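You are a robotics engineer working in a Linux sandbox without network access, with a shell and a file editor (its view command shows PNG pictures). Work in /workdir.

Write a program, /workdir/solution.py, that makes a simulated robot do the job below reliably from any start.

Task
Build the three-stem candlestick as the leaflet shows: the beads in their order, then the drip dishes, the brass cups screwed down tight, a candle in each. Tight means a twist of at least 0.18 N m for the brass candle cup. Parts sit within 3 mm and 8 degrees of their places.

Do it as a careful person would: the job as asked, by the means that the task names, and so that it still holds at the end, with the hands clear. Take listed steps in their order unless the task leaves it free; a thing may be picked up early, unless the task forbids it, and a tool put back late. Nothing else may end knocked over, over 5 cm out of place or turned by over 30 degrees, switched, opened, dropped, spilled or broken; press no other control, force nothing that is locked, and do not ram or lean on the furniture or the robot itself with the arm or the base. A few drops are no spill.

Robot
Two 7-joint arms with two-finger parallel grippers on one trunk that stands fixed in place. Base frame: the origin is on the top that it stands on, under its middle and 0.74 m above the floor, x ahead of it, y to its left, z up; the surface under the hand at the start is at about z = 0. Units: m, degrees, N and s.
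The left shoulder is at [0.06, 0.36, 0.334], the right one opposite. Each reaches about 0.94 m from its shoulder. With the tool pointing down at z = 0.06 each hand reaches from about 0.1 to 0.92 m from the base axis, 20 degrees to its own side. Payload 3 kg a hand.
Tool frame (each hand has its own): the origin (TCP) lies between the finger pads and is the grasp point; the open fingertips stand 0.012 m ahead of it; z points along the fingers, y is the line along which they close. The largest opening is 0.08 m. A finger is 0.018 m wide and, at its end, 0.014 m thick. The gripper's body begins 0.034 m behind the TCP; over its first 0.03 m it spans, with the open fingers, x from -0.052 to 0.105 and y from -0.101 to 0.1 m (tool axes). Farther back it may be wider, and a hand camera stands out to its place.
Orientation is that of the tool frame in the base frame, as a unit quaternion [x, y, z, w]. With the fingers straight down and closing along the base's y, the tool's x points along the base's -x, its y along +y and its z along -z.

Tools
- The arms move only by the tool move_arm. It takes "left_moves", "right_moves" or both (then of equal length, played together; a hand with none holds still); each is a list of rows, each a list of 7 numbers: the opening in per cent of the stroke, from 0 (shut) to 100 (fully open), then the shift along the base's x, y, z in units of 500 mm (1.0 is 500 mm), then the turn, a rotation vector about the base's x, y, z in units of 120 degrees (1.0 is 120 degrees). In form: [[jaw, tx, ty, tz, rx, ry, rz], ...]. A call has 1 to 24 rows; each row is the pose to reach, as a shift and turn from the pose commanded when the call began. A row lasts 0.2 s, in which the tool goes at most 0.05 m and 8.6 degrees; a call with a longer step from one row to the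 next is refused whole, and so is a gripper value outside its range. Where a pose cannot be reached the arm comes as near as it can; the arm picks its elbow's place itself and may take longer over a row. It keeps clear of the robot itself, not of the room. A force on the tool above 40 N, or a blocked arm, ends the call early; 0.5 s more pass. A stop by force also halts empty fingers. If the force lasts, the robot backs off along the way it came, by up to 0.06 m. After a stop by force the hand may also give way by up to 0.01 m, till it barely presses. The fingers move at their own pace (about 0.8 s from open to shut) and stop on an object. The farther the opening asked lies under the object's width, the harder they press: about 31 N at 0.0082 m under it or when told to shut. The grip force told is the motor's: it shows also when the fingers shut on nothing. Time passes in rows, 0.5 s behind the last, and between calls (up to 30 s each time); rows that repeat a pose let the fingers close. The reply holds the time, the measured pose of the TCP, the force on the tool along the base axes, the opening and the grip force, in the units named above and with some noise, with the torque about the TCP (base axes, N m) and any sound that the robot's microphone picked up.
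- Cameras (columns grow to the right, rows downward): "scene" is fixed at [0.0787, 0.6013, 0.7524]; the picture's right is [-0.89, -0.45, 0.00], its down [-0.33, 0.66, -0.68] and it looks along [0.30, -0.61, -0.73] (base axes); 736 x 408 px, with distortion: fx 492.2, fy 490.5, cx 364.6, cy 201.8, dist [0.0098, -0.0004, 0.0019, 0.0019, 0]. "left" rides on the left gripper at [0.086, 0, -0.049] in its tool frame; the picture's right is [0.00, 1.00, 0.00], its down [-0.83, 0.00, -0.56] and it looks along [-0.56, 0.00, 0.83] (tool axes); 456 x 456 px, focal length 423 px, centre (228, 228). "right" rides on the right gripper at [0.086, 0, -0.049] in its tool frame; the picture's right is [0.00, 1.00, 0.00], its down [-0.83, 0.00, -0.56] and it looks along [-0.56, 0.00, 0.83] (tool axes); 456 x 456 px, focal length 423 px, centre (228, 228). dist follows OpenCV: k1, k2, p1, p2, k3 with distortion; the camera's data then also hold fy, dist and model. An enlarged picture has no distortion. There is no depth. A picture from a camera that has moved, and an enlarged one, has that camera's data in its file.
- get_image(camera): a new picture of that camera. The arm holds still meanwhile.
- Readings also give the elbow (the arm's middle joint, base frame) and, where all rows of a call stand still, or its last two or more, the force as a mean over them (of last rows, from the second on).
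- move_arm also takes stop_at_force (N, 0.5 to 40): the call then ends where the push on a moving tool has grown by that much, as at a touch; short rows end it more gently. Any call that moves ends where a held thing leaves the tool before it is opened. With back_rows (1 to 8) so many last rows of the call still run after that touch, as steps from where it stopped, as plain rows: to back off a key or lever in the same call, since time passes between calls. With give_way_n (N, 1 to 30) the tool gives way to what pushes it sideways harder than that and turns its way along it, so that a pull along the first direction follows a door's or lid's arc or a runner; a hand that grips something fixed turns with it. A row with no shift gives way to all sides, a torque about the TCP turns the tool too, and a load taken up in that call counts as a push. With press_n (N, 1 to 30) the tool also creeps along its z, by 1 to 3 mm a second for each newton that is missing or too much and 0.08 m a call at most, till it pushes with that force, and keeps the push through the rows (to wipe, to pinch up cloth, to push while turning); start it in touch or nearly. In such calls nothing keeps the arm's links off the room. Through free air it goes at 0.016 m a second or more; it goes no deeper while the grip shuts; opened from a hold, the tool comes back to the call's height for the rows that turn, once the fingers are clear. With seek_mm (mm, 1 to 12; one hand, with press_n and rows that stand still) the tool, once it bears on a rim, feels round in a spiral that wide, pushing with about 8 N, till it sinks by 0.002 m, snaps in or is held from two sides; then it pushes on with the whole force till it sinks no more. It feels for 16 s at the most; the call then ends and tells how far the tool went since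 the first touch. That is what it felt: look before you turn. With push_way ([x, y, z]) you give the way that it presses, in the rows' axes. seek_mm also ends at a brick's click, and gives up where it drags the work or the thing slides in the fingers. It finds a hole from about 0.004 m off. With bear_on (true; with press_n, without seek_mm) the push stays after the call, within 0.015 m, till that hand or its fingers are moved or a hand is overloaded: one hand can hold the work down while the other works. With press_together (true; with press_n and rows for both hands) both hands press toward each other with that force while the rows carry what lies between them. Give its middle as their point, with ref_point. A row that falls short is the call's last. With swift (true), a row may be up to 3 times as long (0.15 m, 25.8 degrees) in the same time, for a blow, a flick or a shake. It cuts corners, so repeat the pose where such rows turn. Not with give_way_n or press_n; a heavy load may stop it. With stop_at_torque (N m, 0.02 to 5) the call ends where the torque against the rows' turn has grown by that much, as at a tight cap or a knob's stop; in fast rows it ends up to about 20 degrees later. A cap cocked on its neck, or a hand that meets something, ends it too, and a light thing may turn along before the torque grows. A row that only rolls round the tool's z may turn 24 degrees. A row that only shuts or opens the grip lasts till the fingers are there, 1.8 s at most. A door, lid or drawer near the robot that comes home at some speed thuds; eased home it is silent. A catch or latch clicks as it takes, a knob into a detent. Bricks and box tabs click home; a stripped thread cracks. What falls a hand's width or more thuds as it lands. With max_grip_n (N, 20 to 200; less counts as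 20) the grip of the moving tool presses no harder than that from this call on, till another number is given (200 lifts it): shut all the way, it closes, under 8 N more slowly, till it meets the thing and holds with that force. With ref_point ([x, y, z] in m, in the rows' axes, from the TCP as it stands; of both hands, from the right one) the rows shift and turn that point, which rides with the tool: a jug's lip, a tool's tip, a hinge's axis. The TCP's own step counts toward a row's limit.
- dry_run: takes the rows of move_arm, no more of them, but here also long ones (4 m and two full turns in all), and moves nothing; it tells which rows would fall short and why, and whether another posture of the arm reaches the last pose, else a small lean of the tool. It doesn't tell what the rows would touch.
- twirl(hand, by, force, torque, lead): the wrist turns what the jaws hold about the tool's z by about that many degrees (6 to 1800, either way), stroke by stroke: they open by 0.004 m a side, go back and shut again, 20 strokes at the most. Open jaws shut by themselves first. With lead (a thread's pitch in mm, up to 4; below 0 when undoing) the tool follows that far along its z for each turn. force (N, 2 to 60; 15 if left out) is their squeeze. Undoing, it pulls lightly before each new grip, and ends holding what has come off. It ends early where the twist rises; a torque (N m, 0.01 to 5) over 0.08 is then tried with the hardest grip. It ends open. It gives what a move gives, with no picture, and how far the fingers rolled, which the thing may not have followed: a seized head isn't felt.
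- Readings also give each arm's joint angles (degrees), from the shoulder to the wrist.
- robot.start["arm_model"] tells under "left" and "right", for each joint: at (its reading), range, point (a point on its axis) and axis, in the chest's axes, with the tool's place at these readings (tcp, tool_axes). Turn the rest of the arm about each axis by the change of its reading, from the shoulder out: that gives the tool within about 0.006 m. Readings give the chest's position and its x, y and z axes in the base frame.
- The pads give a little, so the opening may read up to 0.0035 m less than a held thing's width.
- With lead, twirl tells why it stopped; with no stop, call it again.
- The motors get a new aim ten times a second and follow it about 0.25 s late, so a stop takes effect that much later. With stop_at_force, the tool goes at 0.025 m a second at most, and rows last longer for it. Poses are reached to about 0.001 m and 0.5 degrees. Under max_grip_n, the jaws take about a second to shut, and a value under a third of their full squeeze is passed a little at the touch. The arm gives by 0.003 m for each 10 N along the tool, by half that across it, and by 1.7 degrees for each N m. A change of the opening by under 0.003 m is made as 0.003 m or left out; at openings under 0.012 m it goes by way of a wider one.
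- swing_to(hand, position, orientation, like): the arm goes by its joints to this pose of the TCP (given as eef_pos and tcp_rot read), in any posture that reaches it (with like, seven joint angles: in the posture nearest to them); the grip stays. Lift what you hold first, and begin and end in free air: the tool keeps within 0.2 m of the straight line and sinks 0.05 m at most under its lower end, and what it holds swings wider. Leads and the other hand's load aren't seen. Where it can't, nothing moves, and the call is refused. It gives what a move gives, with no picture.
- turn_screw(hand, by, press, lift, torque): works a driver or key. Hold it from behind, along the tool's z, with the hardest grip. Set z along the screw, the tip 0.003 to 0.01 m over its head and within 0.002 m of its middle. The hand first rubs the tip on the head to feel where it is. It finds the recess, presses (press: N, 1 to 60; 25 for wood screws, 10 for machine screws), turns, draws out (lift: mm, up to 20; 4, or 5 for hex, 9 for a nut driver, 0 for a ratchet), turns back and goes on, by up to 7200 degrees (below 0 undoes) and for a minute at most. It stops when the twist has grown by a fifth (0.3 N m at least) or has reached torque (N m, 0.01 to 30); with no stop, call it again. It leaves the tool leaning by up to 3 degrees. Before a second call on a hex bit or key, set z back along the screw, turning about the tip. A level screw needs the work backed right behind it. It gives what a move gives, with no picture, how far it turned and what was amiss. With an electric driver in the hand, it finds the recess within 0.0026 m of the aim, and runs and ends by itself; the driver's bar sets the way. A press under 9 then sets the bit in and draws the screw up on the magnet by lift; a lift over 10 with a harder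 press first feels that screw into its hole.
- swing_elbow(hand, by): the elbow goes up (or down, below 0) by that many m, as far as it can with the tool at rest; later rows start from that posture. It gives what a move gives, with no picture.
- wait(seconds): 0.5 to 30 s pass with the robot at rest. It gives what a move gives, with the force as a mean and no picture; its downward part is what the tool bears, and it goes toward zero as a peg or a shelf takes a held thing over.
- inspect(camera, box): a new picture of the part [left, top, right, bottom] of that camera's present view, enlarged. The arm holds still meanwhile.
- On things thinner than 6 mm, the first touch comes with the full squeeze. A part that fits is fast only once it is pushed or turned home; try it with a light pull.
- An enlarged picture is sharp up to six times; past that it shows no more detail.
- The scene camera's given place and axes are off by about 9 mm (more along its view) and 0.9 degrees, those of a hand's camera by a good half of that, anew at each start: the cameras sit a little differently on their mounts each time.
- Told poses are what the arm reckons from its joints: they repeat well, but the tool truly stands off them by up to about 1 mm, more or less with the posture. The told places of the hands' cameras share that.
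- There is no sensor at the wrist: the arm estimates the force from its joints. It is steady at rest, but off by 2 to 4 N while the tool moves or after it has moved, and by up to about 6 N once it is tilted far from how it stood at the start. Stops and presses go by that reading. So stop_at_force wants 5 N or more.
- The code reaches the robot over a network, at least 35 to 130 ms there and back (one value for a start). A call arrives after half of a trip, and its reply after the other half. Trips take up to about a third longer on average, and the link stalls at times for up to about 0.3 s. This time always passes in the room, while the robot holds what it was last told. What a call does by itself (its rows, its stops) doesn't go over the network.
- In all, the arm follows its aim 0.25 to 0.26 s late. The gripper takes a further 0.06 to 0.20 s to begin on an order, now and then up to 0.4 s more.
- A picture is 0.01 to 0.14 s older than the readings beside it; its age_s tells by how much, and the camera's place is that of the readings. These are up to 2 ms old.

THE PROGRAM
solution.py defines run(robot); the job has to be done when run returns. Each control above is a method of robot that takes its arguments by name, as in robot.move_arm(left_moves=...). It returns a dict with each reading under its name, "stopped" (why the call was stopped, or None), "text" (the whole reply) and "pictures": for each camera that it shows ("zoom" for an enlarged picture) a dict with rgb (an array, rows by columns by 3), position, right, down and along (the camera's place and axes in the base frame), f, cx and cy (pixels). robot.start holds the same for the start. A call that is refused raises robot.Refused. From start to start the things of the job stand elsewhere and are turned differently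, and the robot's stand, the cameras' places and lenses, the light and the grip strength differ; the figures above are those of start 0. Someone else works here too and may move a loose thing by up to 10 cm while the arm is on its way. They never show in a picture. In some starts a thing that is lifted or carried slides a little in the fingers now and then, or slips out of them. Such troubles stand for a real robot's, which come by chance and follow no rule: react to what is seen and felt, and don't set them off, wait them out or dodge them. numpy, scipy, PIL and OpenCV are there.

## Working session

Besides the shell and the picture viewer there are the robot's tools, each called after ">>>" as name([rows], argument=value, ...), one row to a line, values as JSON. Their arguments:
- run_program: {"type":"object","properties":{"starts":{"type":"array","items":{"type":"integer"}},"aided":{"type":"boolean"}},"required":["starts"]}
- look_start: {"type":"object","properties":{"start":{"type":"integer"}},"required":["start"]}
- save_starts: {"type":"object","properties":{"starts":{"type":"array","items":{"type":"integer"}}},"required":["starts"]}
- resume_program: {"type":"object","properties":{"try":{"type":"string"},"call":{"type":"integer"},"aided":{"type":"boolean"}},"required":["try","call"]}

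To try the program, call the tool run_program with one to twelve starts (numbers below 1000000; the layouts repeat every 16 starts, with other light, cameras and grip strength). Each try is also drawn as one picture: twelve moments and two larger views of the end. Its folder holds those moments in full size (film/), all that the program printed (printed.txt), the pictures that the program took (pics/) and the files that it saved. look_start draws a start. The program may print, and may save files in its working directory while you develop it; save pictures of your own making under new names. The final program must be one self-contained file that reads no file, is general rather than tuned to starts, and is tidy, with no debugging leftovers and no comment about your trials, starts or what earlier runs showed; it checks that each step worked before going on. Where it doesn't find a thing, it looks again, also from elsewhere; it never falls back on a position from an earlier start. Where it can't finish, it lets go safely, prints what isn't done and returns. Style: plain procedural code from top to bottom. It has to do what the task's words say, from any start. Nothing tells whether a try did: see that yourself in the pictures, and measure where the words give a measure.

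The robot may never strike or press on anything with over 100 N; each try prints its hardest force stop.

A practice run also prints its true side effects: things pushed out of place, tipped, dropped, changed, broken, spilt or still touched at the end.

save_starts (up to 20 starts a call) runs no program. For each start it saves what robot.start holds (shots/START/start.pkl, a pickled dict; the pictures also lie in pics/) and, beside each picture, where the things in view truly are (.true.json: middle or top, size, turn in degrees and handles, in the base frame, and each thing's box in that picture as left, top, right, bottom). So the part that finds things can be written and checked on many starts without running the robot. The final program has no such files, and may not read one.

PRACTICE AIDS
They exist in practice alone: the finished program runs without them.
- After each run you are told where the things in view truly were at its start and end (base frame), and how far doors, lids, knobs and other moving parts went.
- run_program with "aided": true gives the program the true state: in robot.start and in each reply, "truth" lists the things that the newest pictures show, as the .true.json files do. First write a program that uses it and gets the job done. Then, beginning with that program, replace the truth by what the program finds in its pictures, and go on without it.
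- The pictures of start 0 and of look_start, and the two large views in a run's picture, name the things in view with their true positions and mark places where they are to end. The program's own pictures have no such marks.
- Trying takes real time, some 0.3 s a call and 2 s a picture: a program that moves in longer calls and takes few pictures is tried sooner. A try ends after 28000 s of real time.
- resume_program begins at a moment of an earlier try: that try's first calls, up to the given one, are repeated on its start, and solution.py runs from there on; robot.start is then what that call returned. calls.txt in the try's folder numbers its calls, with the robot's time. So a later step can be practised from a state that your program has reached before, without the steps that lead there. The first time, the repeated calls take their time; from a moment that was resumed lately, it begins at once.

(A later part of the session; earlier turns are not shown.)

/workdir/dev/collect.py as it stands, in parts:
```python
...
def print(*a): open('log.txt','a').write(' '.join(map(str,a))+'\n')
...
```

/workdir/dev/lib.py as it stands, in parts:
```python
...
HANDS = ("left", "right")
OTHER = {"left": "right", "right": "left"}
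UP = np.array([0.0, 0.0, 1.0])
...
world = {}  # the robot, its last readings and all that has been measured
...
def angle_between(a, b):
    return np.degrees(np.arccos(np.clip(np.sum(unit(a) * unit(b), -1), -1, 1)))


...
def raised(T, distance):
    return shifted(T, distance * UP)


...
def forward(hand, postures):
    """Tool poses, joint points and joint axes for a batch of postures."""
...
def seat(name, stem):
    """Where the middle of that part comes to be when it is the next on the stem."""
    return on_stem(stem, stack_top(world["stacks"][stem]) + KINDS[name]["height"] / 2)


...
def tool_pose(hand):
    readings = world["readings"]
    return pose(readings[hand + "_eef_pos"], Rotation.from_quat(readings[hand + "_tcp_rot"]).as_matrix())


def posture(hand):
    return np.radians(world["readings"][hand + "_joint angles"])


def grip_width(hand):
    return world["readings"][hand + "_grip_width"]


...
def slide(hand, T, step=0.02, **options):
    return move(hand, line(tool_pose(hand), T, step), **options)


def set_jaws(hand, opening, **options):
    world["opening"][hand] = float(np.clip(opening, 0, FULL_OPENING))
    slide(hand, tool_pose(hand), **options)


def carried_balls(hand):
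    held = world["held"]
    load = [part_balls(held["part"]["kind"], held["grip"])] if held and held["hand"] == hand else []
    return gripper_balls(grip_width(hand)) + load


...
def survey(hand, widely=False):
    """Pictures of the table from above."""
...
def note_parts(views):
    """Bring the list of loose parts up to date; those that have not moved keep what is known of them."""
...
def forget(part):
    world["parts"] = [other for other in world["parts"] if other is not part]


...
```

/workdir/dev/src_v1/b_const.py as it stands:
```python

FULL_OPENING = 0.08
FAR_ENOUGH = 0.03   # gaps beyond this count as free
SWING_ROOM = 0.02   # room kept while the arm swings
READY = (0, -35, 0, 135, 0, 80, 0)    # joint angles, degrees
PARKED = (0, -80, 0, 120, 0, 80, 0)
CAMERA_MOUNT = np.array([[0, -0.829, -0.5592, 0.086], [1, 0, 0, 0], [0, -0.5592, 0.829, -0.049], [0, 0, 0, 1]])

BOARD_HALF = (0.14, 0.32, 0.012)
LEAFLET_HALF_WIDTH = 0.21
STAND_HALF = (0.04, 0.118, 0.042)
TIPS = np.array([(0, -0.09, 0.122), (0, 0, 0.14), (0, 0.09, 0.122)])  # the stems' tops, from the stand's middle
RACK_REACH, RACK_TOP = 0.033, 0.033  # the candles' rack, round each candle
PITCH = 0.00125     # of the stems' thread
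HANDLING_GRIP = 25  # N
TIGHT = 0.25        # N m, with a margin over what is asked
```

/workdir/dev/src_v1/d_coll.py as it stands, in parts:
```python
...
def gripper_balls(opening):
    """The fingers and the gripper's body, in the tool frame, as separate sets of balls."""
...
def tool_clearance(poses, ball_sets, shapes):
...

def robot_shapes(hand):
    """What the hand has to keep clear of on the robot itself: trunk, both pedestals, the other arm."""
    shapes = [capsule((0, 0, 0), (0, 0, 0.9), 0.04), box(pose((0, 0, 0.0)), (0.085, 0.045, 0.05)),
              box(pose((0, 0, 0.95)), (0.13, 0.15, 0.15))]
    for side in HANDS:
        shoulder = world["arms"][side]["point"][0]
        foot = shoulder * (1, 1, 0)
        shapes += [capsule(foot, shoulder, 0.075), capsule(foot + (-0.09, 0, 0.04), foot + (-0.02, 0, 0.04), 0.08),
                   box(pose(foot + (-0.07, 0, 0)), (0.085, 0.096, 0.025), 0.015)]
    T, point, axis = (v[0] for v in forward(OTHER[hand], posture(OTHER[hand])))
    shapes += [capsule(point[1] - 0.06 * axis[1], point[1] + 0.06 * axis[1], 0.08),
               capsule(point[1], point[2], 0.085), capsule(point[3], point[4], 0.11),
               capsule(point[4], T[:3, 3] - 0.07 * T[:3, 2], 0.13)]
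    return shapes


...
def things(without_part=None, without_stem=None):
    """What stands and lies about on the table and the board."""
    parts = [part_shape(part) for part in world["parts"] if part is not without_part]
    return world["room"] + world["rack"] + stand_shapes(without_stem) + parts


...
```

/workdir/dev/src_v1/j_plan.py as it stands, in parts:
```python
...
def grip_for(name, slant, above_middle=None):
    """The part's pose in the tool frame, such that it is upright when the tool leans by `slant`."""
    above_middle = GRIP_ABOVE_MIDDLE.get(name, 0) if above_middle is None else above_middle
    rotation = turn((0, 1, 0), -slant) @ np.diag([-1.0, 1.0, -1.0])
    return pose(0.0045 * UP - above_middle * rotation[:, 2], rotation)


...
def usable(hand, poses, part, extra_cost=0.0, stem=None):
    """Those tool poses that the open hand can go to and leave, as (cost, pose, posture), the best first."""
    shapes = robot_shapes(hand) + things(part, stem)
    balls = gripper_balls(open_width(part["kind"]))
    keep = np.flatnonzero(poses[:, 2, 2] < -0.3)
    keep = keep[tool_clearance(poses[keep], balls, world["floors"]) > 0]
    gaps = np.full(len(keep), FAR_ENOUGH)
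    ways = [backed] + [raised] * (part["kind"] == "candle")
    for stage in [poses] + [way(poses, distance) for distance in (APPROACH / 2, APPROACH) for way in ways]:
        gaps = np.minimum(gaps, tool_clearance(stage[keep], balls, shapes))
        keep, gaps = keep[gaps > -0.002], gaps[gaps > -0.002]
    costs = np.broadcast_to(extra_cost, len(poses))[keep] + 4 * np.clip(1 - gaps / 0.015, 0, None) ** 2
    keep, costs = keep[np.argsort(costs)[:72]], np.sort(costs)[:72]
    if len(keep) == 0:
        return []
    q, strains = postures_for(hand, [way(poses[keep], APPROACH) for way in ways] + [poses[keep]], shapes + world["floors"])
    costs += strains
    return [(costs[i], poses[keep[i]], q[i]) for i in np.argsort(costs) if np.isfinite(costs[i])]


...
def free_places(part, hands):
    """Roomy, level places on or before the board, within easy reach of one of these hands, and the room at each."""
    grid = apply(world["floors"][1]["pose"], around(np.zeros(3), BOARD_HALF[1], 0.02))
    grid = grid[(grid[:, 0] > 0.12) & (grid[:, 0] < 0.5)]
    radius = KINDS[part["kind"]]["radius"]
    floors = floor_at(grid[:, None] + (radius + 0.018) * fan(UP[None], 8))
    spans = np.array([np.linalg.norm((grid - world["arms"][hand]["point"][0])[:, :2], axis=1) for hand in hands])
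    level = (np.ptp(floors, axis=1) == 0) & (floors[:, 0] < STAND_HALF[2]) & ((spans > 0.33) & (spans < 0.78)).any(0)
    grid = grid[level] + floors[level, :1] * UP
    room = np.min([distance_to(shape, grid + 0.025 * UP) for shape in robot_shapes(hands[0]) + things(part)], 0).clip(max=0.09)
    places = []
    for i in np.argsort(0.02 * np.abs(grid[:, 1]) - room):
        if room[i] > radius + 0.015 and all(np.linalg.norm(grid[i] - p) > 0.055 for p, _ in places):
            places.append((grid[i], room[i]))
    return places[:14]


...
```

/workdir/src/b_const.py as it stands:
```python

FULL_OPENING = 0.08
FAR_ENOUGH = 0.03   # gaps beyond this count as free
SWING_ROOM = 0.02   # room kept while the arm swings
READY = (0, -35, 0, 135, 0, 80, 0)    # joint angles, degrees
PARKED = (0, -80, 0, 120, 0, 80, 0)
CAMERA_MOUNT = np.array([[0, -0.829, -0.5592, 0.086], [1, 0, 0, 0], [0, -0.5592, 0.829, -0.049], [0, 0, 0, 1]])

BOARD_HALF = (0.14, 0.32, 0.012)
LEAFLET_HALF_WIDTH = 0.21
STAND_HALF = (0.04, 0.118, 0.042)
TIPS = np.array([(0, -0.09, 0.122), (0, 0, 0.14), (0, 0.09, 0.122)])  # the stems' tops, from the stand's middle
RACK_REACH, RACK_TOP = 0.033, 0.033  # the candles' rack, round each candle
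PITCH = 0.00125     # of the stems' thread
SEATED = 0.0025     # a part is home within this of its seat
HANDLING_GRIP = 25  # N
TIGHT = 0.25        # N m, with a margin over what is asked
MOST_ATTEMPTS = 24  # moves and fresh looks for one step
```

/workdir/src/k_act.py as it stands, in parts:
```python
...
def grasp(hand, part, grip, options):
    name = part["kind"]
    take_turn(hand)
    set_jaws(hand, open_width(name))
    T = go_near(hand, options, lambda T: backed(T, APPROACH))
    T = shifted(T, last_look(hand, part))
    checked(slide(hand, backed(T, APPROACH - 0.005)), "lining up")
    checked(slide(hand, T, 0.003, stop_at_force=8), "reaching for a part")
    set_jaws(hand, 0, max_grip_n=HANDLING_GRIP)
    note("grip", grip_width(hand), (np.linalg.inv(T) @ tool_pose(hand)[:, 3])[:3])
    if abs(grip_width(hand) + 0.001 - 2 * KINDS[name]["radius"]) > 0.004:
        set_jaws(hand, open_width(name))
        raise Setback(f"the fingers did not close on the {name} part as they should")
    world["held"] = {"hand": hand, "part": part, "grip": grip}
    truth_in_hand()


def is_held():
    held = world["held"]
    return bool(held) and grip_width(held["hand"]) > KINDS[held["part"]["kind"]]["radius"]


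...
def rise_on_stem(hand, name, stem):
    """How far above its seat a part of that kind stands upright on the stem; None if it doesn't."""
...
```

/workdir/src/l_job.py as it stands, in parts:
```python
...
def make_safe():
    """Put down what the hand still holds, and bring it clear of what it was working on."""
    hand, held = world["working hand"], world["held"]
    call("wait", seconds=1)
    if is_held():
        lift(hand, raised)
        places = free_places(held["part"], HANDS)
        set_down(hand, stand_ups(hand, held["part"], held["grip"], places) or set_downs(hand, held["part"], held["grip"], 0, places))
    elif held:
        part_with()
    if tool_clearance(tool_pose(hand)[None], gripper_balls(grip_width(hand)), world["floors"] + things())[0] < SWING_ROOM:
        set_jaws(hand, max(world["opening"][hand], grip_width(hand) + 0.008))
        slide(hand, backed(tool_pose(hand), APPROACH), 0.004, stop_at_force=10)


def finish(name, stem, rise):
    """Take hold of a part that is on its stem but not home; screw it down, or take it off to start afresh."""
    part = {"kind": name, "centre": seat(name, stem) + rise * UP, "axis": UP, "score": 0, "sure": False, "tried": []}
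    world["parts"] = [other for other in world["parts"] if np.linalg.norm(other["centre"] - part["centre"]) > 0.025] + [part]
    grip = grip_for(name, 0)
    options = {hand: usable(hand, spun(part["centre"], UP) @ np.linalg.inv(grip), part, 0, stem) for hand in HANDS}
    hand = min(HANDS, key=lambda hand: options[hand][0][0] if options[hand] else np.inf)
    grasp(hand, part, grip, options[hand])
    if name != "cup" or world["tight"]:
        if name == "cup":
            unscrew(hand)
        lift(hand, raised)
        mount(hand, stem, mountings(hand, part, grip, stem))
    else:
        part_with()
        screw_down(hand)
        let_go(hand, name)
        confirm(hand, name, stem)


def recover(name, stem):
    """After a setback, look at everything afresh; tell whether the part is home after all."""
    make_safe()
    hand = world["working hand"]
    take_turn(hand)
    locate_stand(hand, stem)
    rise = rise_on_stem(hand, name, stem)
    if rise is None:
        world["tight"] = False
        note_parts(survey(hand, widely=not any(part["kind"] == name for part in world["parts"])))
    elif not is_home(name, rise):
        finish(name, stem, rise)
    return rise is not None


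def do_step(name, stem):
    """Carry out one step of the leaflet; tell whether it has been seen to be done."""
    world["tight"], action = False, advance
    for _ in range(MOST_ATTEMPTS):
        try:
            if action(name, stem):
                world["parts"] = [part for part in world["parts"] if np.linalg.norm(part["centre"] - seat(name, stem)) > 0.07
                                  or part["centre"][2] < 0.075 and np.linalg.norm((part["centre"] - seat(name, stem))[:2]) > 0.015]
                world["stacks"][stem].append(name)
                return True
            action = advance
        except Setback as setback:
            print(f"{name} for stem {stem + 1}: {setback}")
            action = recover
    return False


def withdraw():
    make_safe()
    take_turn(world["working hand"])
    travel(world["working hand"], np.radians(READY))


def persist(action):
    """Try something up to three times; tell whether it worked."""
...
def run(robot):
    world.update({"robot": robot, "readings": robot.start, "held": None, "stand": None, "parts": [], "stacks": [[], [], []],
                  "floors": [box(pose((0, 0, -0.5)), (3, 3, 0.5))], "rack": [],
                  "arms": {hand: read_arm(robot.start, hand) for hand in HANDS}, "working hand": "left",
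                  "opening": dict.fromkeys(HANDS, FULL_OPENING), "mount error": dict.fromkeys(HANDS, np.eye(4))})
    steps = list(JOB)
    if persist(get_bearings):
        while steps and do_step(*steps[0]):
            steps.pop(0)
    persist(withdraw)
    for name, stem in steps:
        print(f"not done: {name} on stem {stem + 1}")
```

```bash
cd /workdir && python3 - <<'E'
def sub(f,a,b,n=1):
    s=open(f).read(); assert s.count(a)==n,(f,a,s.count(a)); open(f,'w').write(s.replace(a,b))
sub('src/d_coll.py','''def robot_shapes(hand):
    """What the hand has to keep clear of on the robot itself: trunk, both pedestals, the other arm."""''','''def robot_shapes(hand, other_parked=False):
    """What the hand has to keep clear of on the robot itself: trunk, both pedestals, the other arm."""''')
sub('src/d_coll.py','''forward(OTHER[hand], posture(OTHER[hand])))''','''forward(OTHER[hand], np.radians(PARKED) if other_parked else posture(OTHER[hand])))''')
sub('src/j_plan.py','robot_shapes(hand) + things(part, stem)','robot_shapes(hand, other_parked=True) + things(part, stem)')
sub('src/j_plan.py','robot_shapes(hands[0]) + things(part)','robot_shapes(hands[0], other_parked=True) + things(part)')
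sub('src/k_act.py','''    world["held"] = {"hand": hand, "part": part, "grip": grip}
''','''    world["held"], world["last taken"] = {"hand": hand, "part": part, "grip": grip}, part
''')
sub('src/l_job.py','''    if tool_clearance(tool_pose(hand)[None], gripper_balls(grip_width(hand)), world["floors"] + things())[0] < SWING_ROOM:
        set_jaws(hand, max(world["opening"][hand], grip_width(hand) + 0.008))
''','''    if world["opening"][hand] == 0:
        set_jaws(hand, grip_width(hand) + 0.012)
    if tool_clearance(tool_pose(hand)[None], carried_balls(hand), world["floors"] + things())[0] < SWING_ROOM:
''')
sub('src/l_job.py','''    part = {"kind": name, "centre": seat(name, stem) + rise * UP, "axis": UP, "score": 0, "sure": False, "tried": []}
    world["parts"] = [other for other in world["parts"] if np.linalg.norm(other["centre"] - part["centre"]) > 0.025] + [part]
    grip = grip_for(name, 0)
''','''    part, grip = world["last taken"], grip_for(name, 0)
    part.update(centre=seat(name, stem) + rise * UP, axis=UP)
''')
sub('src/l_job.py','''    rise = rise_on_stem(hand, name, stem)
    if rise is None:
        world["tight"] = False
        note_parts(survey(hand, widely=not any(part["kind"] == name for part in world["parts"])))
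''','''    rise = world["last taken"] and rise_on_stem(hand, name, stem)
    if rise is None:
        world["tight"] = False
        note_parts(survey(hand, widely=world["setbacks"] > 1))
''')
s=open('src/l_job.py').read()
a=s.index('def do_step'); b=s.index('def withdraw')
s=s[:a]+'''def do_step(name, stem):
    """Carry out one step of the leaflet; tell whether it has been seen to be done."""
    world.update({"tight": False, "last taken": None, "setbacks": 0})
    action = advance
    for _ in range(MOST_MOVES):
        try:
            if action(name, stem):
                forget(world["last taken"])
                world["stacks"][stem].append(name)
                return True
            action = advance
        except Setback as setback:
            print(f"{name} for stem {stem + 1}: {setback}")
            action = recover
            world["setbacks"] += 1
            if world["setbacks"] > MOST_SETBACKS:
                break
    return False


'''+s[b:]
s=s.replace('''    persist(withdraw)
''','''    if not persist(withdraw) and is_held():
        hand = world["working hand"]
        slide(hand, raised(tool_pose(hand), -tool_pose(hand)[2, 3]), 0.005, stop_at_force=6)
        set_jaws(hand, grip_width(hand) + 0.012)
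''')
open('src/l_job.py','w').write(s)
sub('src/b_const.py','MOST_ATTEMPTS = 24  # moves and fresh looks for one step\n','MOST_MOVES, MOST_SETBACKS = 24, 8  # in one step\n')
E
cat > dev/note.py <<'E'


def note(*a):
    if NOTES: print(f"   [{world['readings']['t']:.1f}]",*[np.round(v*(1000 if np.size(v)>1 and np.abs(v).max()<.03 else 1),1 if np.size(v)>1 and np.abs(v).max()<.03 else 4).tolist() if isinstance(v,(np.ndarray,float,np.floating)) else v for v in a],flush=True)
NOTES=True
NAMES=dict(green='green',blue='blue',purple='purple',yellow='yellow',orange='orange d',dish='dish',cup='cup',candle='red candle',base='base')
def nearest_truth(k,p):
    C=[o for o in world['readings'].get('truth',[]) if NAMES[k] in o['name'] and 'rack' not in o['name']]
    return min(C,key=lambda o:np.linalg.norm(o['centre']-p)) if C else None
def truth_in_hand():
    h=world['held']; T=tool_pose(h['hand']); o=nearest_truth(h['part']['kind'],T[:3,3])
    if o: note('     truth in hand',(np.linalg.inv(T)@np.r_[o['centre'],1])[:3]-h['grip'][:3,3],'tilt',o['tilt'],'expected',angle_between((T@h['grip'])[:3,2],UP))
def truth_near(k):
    o=nearest_truth(k,tool_pose(world['working hand'])[:3,3])
    if o: note('     truth',o['centre'],o['yaw'],o['tilt'])
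def truth_of(k,c):
    o=nearest_truth(k,c)
    if o: note('     off truth',c-np.array(o['centre']),'true tilt',o['tilt'])
E
cat > dev/live.py <<'E'


import pickle as _pk
_call,_advance,_recover=call,advance,recover
_seen=[]; _n=[0]
def call(control,**a):
    _n[0]+=1
    r=_call(control,**a)
    if control in('move_arm','swing_to','twirl'):
        h=a.get('hand') or ('left' if 'left_moves' in a else 'right')
        print(_n[0],r['t'],control,h,r[h+'_eef_pos'],r[h+'_joint angles'],r[h+'_grip_width'],r[h+'_wrist_force'],r['stopped'],file=open('moves.txt','a'))
    txt=r.get('text','')
    if 'sound' in txt or 'heard' in txt: note('SOUND',[l for l in txt.split('\n') if 'sound' in l or 'heard' in l])
    for o in r.get('truth',[]):
        c=np.array(o['centre'])
        if min(np.linalg.norm(c-tool_pose(h)[:3,3]) for h in HANDS)<.045 and world['held']: continue
        if not any(n==o['name'] and np.linalg.norm(c-p)<.004 for n,p in _seen):
            if r['t']>60 and c[2]<.07 or any(n==o['name'] for n,_ in _seen) and not any(k in o['name'] for k in('bead','dish','cup','red candle')): note('NEWPOS',_n[0],o['name'],o['centre'],o['yaw'],o.get('tilt'))
            _seen.append((o['name'],c))
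    return r
def _dump(tag):
    _pk.dump((_n[0],tag,{k:v for k,v in world.items() if k not in('robot','readings')}),open('worlds.pkl','ab'))
    note('==',*tag,'call',_n[0])
def advance(n,s): _dump(('advance',n,s)); return _advance(n,s)
def recover(n,s): _dump(('recover',n,s)); return _recover(n,s)
E
dev/build.sh solution.py dev/note.py dev/live.py && dev/build.sh dev/lib.py dev/note.py && python3 -c "import solution" && python3 -m pyflakes solution.py 2>/dev/null | head; time python3 dev/t9.py 2>&1 | tail -70
```

```text
018_start13 [0.34 0.   0.  ]
   yellow [ 0.47 -0.28  0.01] [ 1.   -0.03  0.  ] left -48 5.9 pick 3.8 -> [ 0.38 -0.28  0.03] [-0.22  0.    0.97] 1.3 s
   dish [0.16 0.01 0.02] [-0.56  0.    0.83] right -35 2.2 pick 0.9 -> [0.38 0.22 0.02] [-0.16 -0.06  0.98] 3.5 s
   cup [0.09 0.11 0.01] [ 0.05 -1.   -0.  ] left -105 2.6 pick 2.5 -> [ 0.38 -0.28  0.03] [ 0.17 -0.98  0.  ] 2.8 s
   cup [ 0.38 -0.28  0.03] [ 0.17 -0.98  0.  ] right -35 1.2 pick 1.2 -> [ 0.38 -0.28  0.03] [ 0. -0.  1.] 1.5 s
   cup [0.27 0.27 0.03] [1.  0.1 0. ] right -42 0.8 pick 0.6 -> [ 0.36 -0.28  0.03] [-0.03  0.    1.  ] 1.2 s
   cup [0.04 0.25 0.01] [0. 1. 0.] right -120 2.6 pick 2.5 -> [0.22 0.24 0.03] [-0.77 -0.64  0.  ] 2.5 s
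   cup [0.22 0.24 0.03] [-0.77 -0.64  0.  ] right -42 1.9 pick 1.6 -> [ 0.36 -0.28  0.03] [-0.03  0.    1.  ] 1.8 s
    gre:l/0.0 gre:l/0.4 pur:l/0.6 blu:l/1.0 blu:l/0.6 yel:l/0.1 ora:r/0.8 dis:r/0.2 dis:r/0.1 dis:l/1.2 cup:r/2.5 cup:r/2.6 cup:r/2.6 can:l/0.8 can:l/0.1 can:l/0.1
019_start18 [0.39 0.   0.  ]
   green [ 0.52 -0.03  0.02] [ 1.   -0.01  0.  ] left -90 4.7 pick 4.5 -> [ 0.39 -0.2   0.03] [ 0.77 -0.64 -0.  ] 2.1 s
   green [ 0.39 -0.2   0.03] [ 0.77 -0.64 -0.  ] right 64 4.1 pick 2.1 -> [0.15 0.24 0.02] [-0.08  0.14  0.99] 2.4 s
   green [0.15 0.24 0.02] [0. 0. 1.] right -20 0.4 pick 0.3 -> [0.13 0.18 0.02] [-0. -0.  1.] 2.0 s
   blue [0.53 0.16 0.02] [-0.91 -0.01  0.42] right 52 2.5 pick 2.0 -> [0.45 0.22 0.03] [ 0.03 -0.01  1.  ] 1.4 s
   cup [0.31 0.15 0.03] [ 0.29 -0.96  0.  ] left -90 1.5 pick 1.5 -> [0.43 0.22 0.03] [ 0.77  0.64 -0.  ] 4.1 s
   cup [0.43 0.22 0.03] [ 0.77  0.64 -0.  ] left -48 1.7 pick 0.6 -> [0.43 0.22 0.03] [-0.13 -0.05  0.99] 1.6 s
   cup [0.23 0.29 0.03] [-0.83 -0.56  0.  ] left 130 2.0 pick 2.0 -> [0.39 0.22 0.03] [-0.94 -0.34 -0.  ] 4.2 s
   cup [0.39 0.22 0.03] [-0.94 -0.34 -0.  ] left 105 1.2 pick 1.2 -> [0.45 0.22 0.03] [-1.  0.  0.] 4.3 s
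   cup [0.45 0.22 0.03] [-1.  0.  0.] left 90 1.1 pick 1.0 -> [ 0.25 -0.    0.03] [-0.77 -0.64 -0.  ] 4.4 s
   cup [ 0.25 -0.    0.03] [-0.77 -0.64 -0.  ] left -35 0.5 pick 0.5 -> [0.45 0.22 0.03] [-0.  0.  1.] 1.7 s
    gre:r/1.7 gre:r/0.1 pur:r/0.1 blu:r/0.1 blu:r/0.1 yel:r/0.2 ora:r/0.1 dis:r/0.1 dis:r/0.1 dis:l/1.2 cup:l/2.1 cup:r/2.8 can:l/0.8 can:l/0.1 can:l/0.1
019_start21 [ 0.39 -0.05  0.  ]
   yellow [ 0.53 -0.37  0.01] [1.   0.06 0.  ] right 70 3.1 pick 1.6 -> [ 0.39 -0.33  0.03] [-0.09  0.15  0.98] 1.0 s
   cup [0.23 0.22 0.03] [ 0.14 -0.99 -0.  ] left -42 0.8 pick 0.6 -> [0.45 0.17 0.03] [-0.03 -0.01  1.  ] 1.1 s
   cup [0.19 0.34 0.01] [-0.92 -0.38 -0.  ] left 140 1.9 pick 1.9 -> [0.25 0.17 0.03] [-0.94 -0.34  0.  ] 2.7 s
   cup [0.25 0.17 0.03] [-0.94 -0.34  0.  ] left -42 2.1 pick 1.8 -> [0.45 0.17 0.03] [-0.03 -0.01  1.  ] 1.9 s
    gre:l/0.1 gre:l/0.1 pur:l/0.2 blu:l/0.1 blu:l/0.1 yel:r/0.4 ora:r/0.1 dis:r/0.2 dis:l/2.7 dis:l/0.5 cup:l/2.6 cup:l/2.0 cup:l/2.0 can:l/0.1 can:l/0.1 can:l/0.1
019_start23 [0.34 0.   0.  ]
   purple [0.46 0.16 0.02] [0.81 0.   0.58] left -48 5.1 pick 4.1 -> [0.36 0.28 0.03] [-0.14  0.    0.99] 1.2 s
   cup [ 0.24 -0.01  0.03] [-1.    0.04 -0.  ] left 70 3.5 pick 2.2 -> [0.36 0.28 0.03] [-0.16 -0.06  0.98] 1.5 s
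   cup [0.24 0.28 0.03] [0.08 1.   0.  ] left -35 5.3 pick 5.3 -> [0.4  0.26 0.03] [ 0. -0.  1.] 1.7 s
   cup [0.09 0.2  0.01] [ 0.18 -0.98  0.  ] left -48 2.0 pick 1.0 -> [0.4  0.26 0.03] [-0.13 -0.05  0.99] 1.3 s
    gre:l/0.2 gre:l/0.2 pur:l/0.7 blu:l/0.1 blu:l/0.5 yel:l/0.1 dis:l/1.3 dis:l/0.4 dis:l/1.7 cup:r/2.8 cup:l/2.3 cup:l/2.2 can:l/0.1 can:l/0.1 can:l/0.1
019_start24 [ 0.39 -0.15  0.  ]
   green [ 0.52 -0.23  0.02] [ 0.96 -0.04  0.26] left -75 2.9 pick 2.9 -> [0.25 0.01 0.03] [ 0.5  -0.87 -0.  ] 2.0 s
   green [0.25 0.01 0.03] [ 0.5  -0.87 -0.  ] right -42 2.0 pick 1.6 -> [0.25 0.13 0.03] [-0.01 -0.03  1.  ] 1.7 s
   yellow [ 0.36 -0.4   0.03] [0. 0. 1.] right -20 0.3 pick 0.3 -> [ 0.45 -0.37  0.03] [-0. -0.  1.] 2.0 s
   dish [ 0.19 -0.31  0.01] [-0.24  0.    0.97] left -20 2.3 pick 1.6 -> [0.37 0.11 0.02] [-0.08  0.03  1.  ] 1.4 s
   cup [0.33 0.22 0.01] [ 0.64  0.77 -0.  ] left -42 0.8 pick 0.6 -> [0.41 0.11 0.03] [-0.03  0.    1.  ] 1.2 s
    gre:r/0.3 gre:r/0.1 pur:r/0.1 blu:r/0.5 blu:r/0.1 yel:r/0.2 ora:r/0.1 dis:l/0.8 dis:l/0.1 dis:l/0.5 cup:l/2.0 can:l/0.1 can:l/0.1 can:l-20/1.7
019_start26 [ 0.39 -0.05  0.  ]
   blue [ 0.52 -0.11  0.02] [0.98 0.05 0.19] left -75 2.6 pick 2.6 -> [ 0.13 -0.13  0.02] [ 0.5  -0.87 -0.  ] 2.1 s
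   blue [ 0.13 -0.13  0.02] [ 0.5  -0.87 -0.  ] left 58 1.7 pick 0.7 -> [0.45 0.23 0.03] [0.02 0.03 1.  ] 1.5 s
   cup [ 0.31 -0.1   0.03] [ 0.99 -0.14  0.  ] left -105 1.3 pick 1.3 -> [0.45 0.21 0.03] [-1.  0.  0.] 2.9 s
   cup [0.45 0.21 0.03] [-1.  0.  0.] left -42 1.4 pick 1.2 -> [0.39 0.23 0.03] [-0.03  0.    1.  ] 1.6 s
   cup [0.24 0.17 0.03] [-0.87  0.48  0.  ] left 70 5.8 pick 4.5 -> [0.39 0.17 0.03] [-0.16 -0.06  0.98] 1.2 s
   cup [0.15 0.25 0.01] [0.02 1.   0.  ] left 140 1.9 pick 1.8 -> [0.31 0.17 0.03] [-0.94 -0.34  0.  ] 3.0 s
   cup [0.31 0.17 0.03] [-0.94 -0.34  0.  ] left -42 1.3 pick 0.9 -> [0.45 0.17 0.03] [-0.03 -0.01  1.  ] 1.3 s
    gre:l/0.1 gre:l/0.1 pur:l/0.7 blu:l/0.1 blu:l/0.1 yel:r/0.8 ora:r/0.1 dis:l/0.9 dis:l/0.5 dis:l/0.5 cup:l/2.2 cup:l/2.1 cup:l/2.0 can:l/0.1 can:l/0.1 can:l/0.1
019_start27 [ 0.39 -0.05  0.  ]
   dish [0.21 0.04 0.02] [-0.6 -0.   0.8] left -20 1.1 pick 0.5 -> [0.43 0.17 0.02] [-0.08 -0.03  1.  ] 2.5 s
   cup [0.29 0.13 0.03] [ 0.77 -0.64  0.  ] left -75 1.0 pick 1.0 -> [0.45 0.19 0.03] [ 1.  0. -0.] 3.0 s
   cup [0.45 0.19 0.03] [ 1.  0. -0.] left 58 1.0 pick 0.7 -> [0.41 0.23 0.03] [0.02 0.03 1.  ] 1.0 s
   cup [0.26 0.18 0.03] [ 0.88 -0.47  0.  ] left -48 1.6 pick 0.6 -> [0.41 0.17 0.03] [-0.13 -0.05  0.99] 1.5 s
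   NO PLAN cup [0.16 0.27 0.01] [-0.29 -0.96 -0.  ]
    gre:l/0.1 gre:l/0.1 pur:l/0.0 blu:l/1.4 blu:l/0.1 yel:l/0.7 ora:l/0.5 dis:l/0.1 dis:l/0.1 dis:l/5.2 cup:l/2.1 cup:l/2.1 can:l/0.1 can:l/0.1 can:l/0.1
019_start30 [0.39 0.   0.  ]
   green [0.56 0.23 0.02] [0. 0. 1.] left 35 0.7 pick 0.6 -> [ 0.45 -0.24  0.03] [-0. -0.  1.] 1.7 s
   yellow [ 0.52 -0.36  0.01] [ 1.   -0.04  0.  ] left -42 1.8 pick 0.8 -> [0.45 0.2  0.03] [-0.09 -0.08  0.99] 2.1 s
   cup [0.3  0.15 0.03] [-0.22 -0.98  0.  ] left -105 1.7 pick 1.6 -> [0.45 0.28 0.03] [-1.  0.  0.] 2.8 s
   cup [0.45 0.28 0.03] [-1.  0.  0.] right -42 1.6 pick 1.4 -> [ 0.45 -0.28  0.03] [-0.03  0.    1.  ] 1.3 s
   cup [0.23 0.2  0.03] [-0.76  0.65  0.  ] right -90 1.1 pick 1.0 -> [0.25 0.12 0.03] [-0.94 -0.34 -0.  ] 3.2 s
   cup [0.25 0.12 0.03] [-0.94 -0.34 -0.  ] right 70 2.7 pick 1.4 -> [0.15 0.12 0.02] [-0.09 -0.15  0.98] 1.2 s
   cup [0.24 0.31 0.03] [ 0.81  0.59 -0.  ] left -35 1.2 pick 1.2 -> [0.37 0.22 0.03] [-0.  0.  1.] 2.0 s
    gre:l/0.1 gre:l/0.1 pur:l/0.2 blu:l/0.1 blu:l/0.1 yel:l/0.1 ora:l/0.7 dis:l/0.1 dis:l/0.4 dis:l/0.6 cup:r/2.1 cup:r/3.0 cup:l/2.3 can:l/0.1 can:l/0.1 can:l/0.1
real	3m54.939s
user	3m52.897s
sys	0m0.497s
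```

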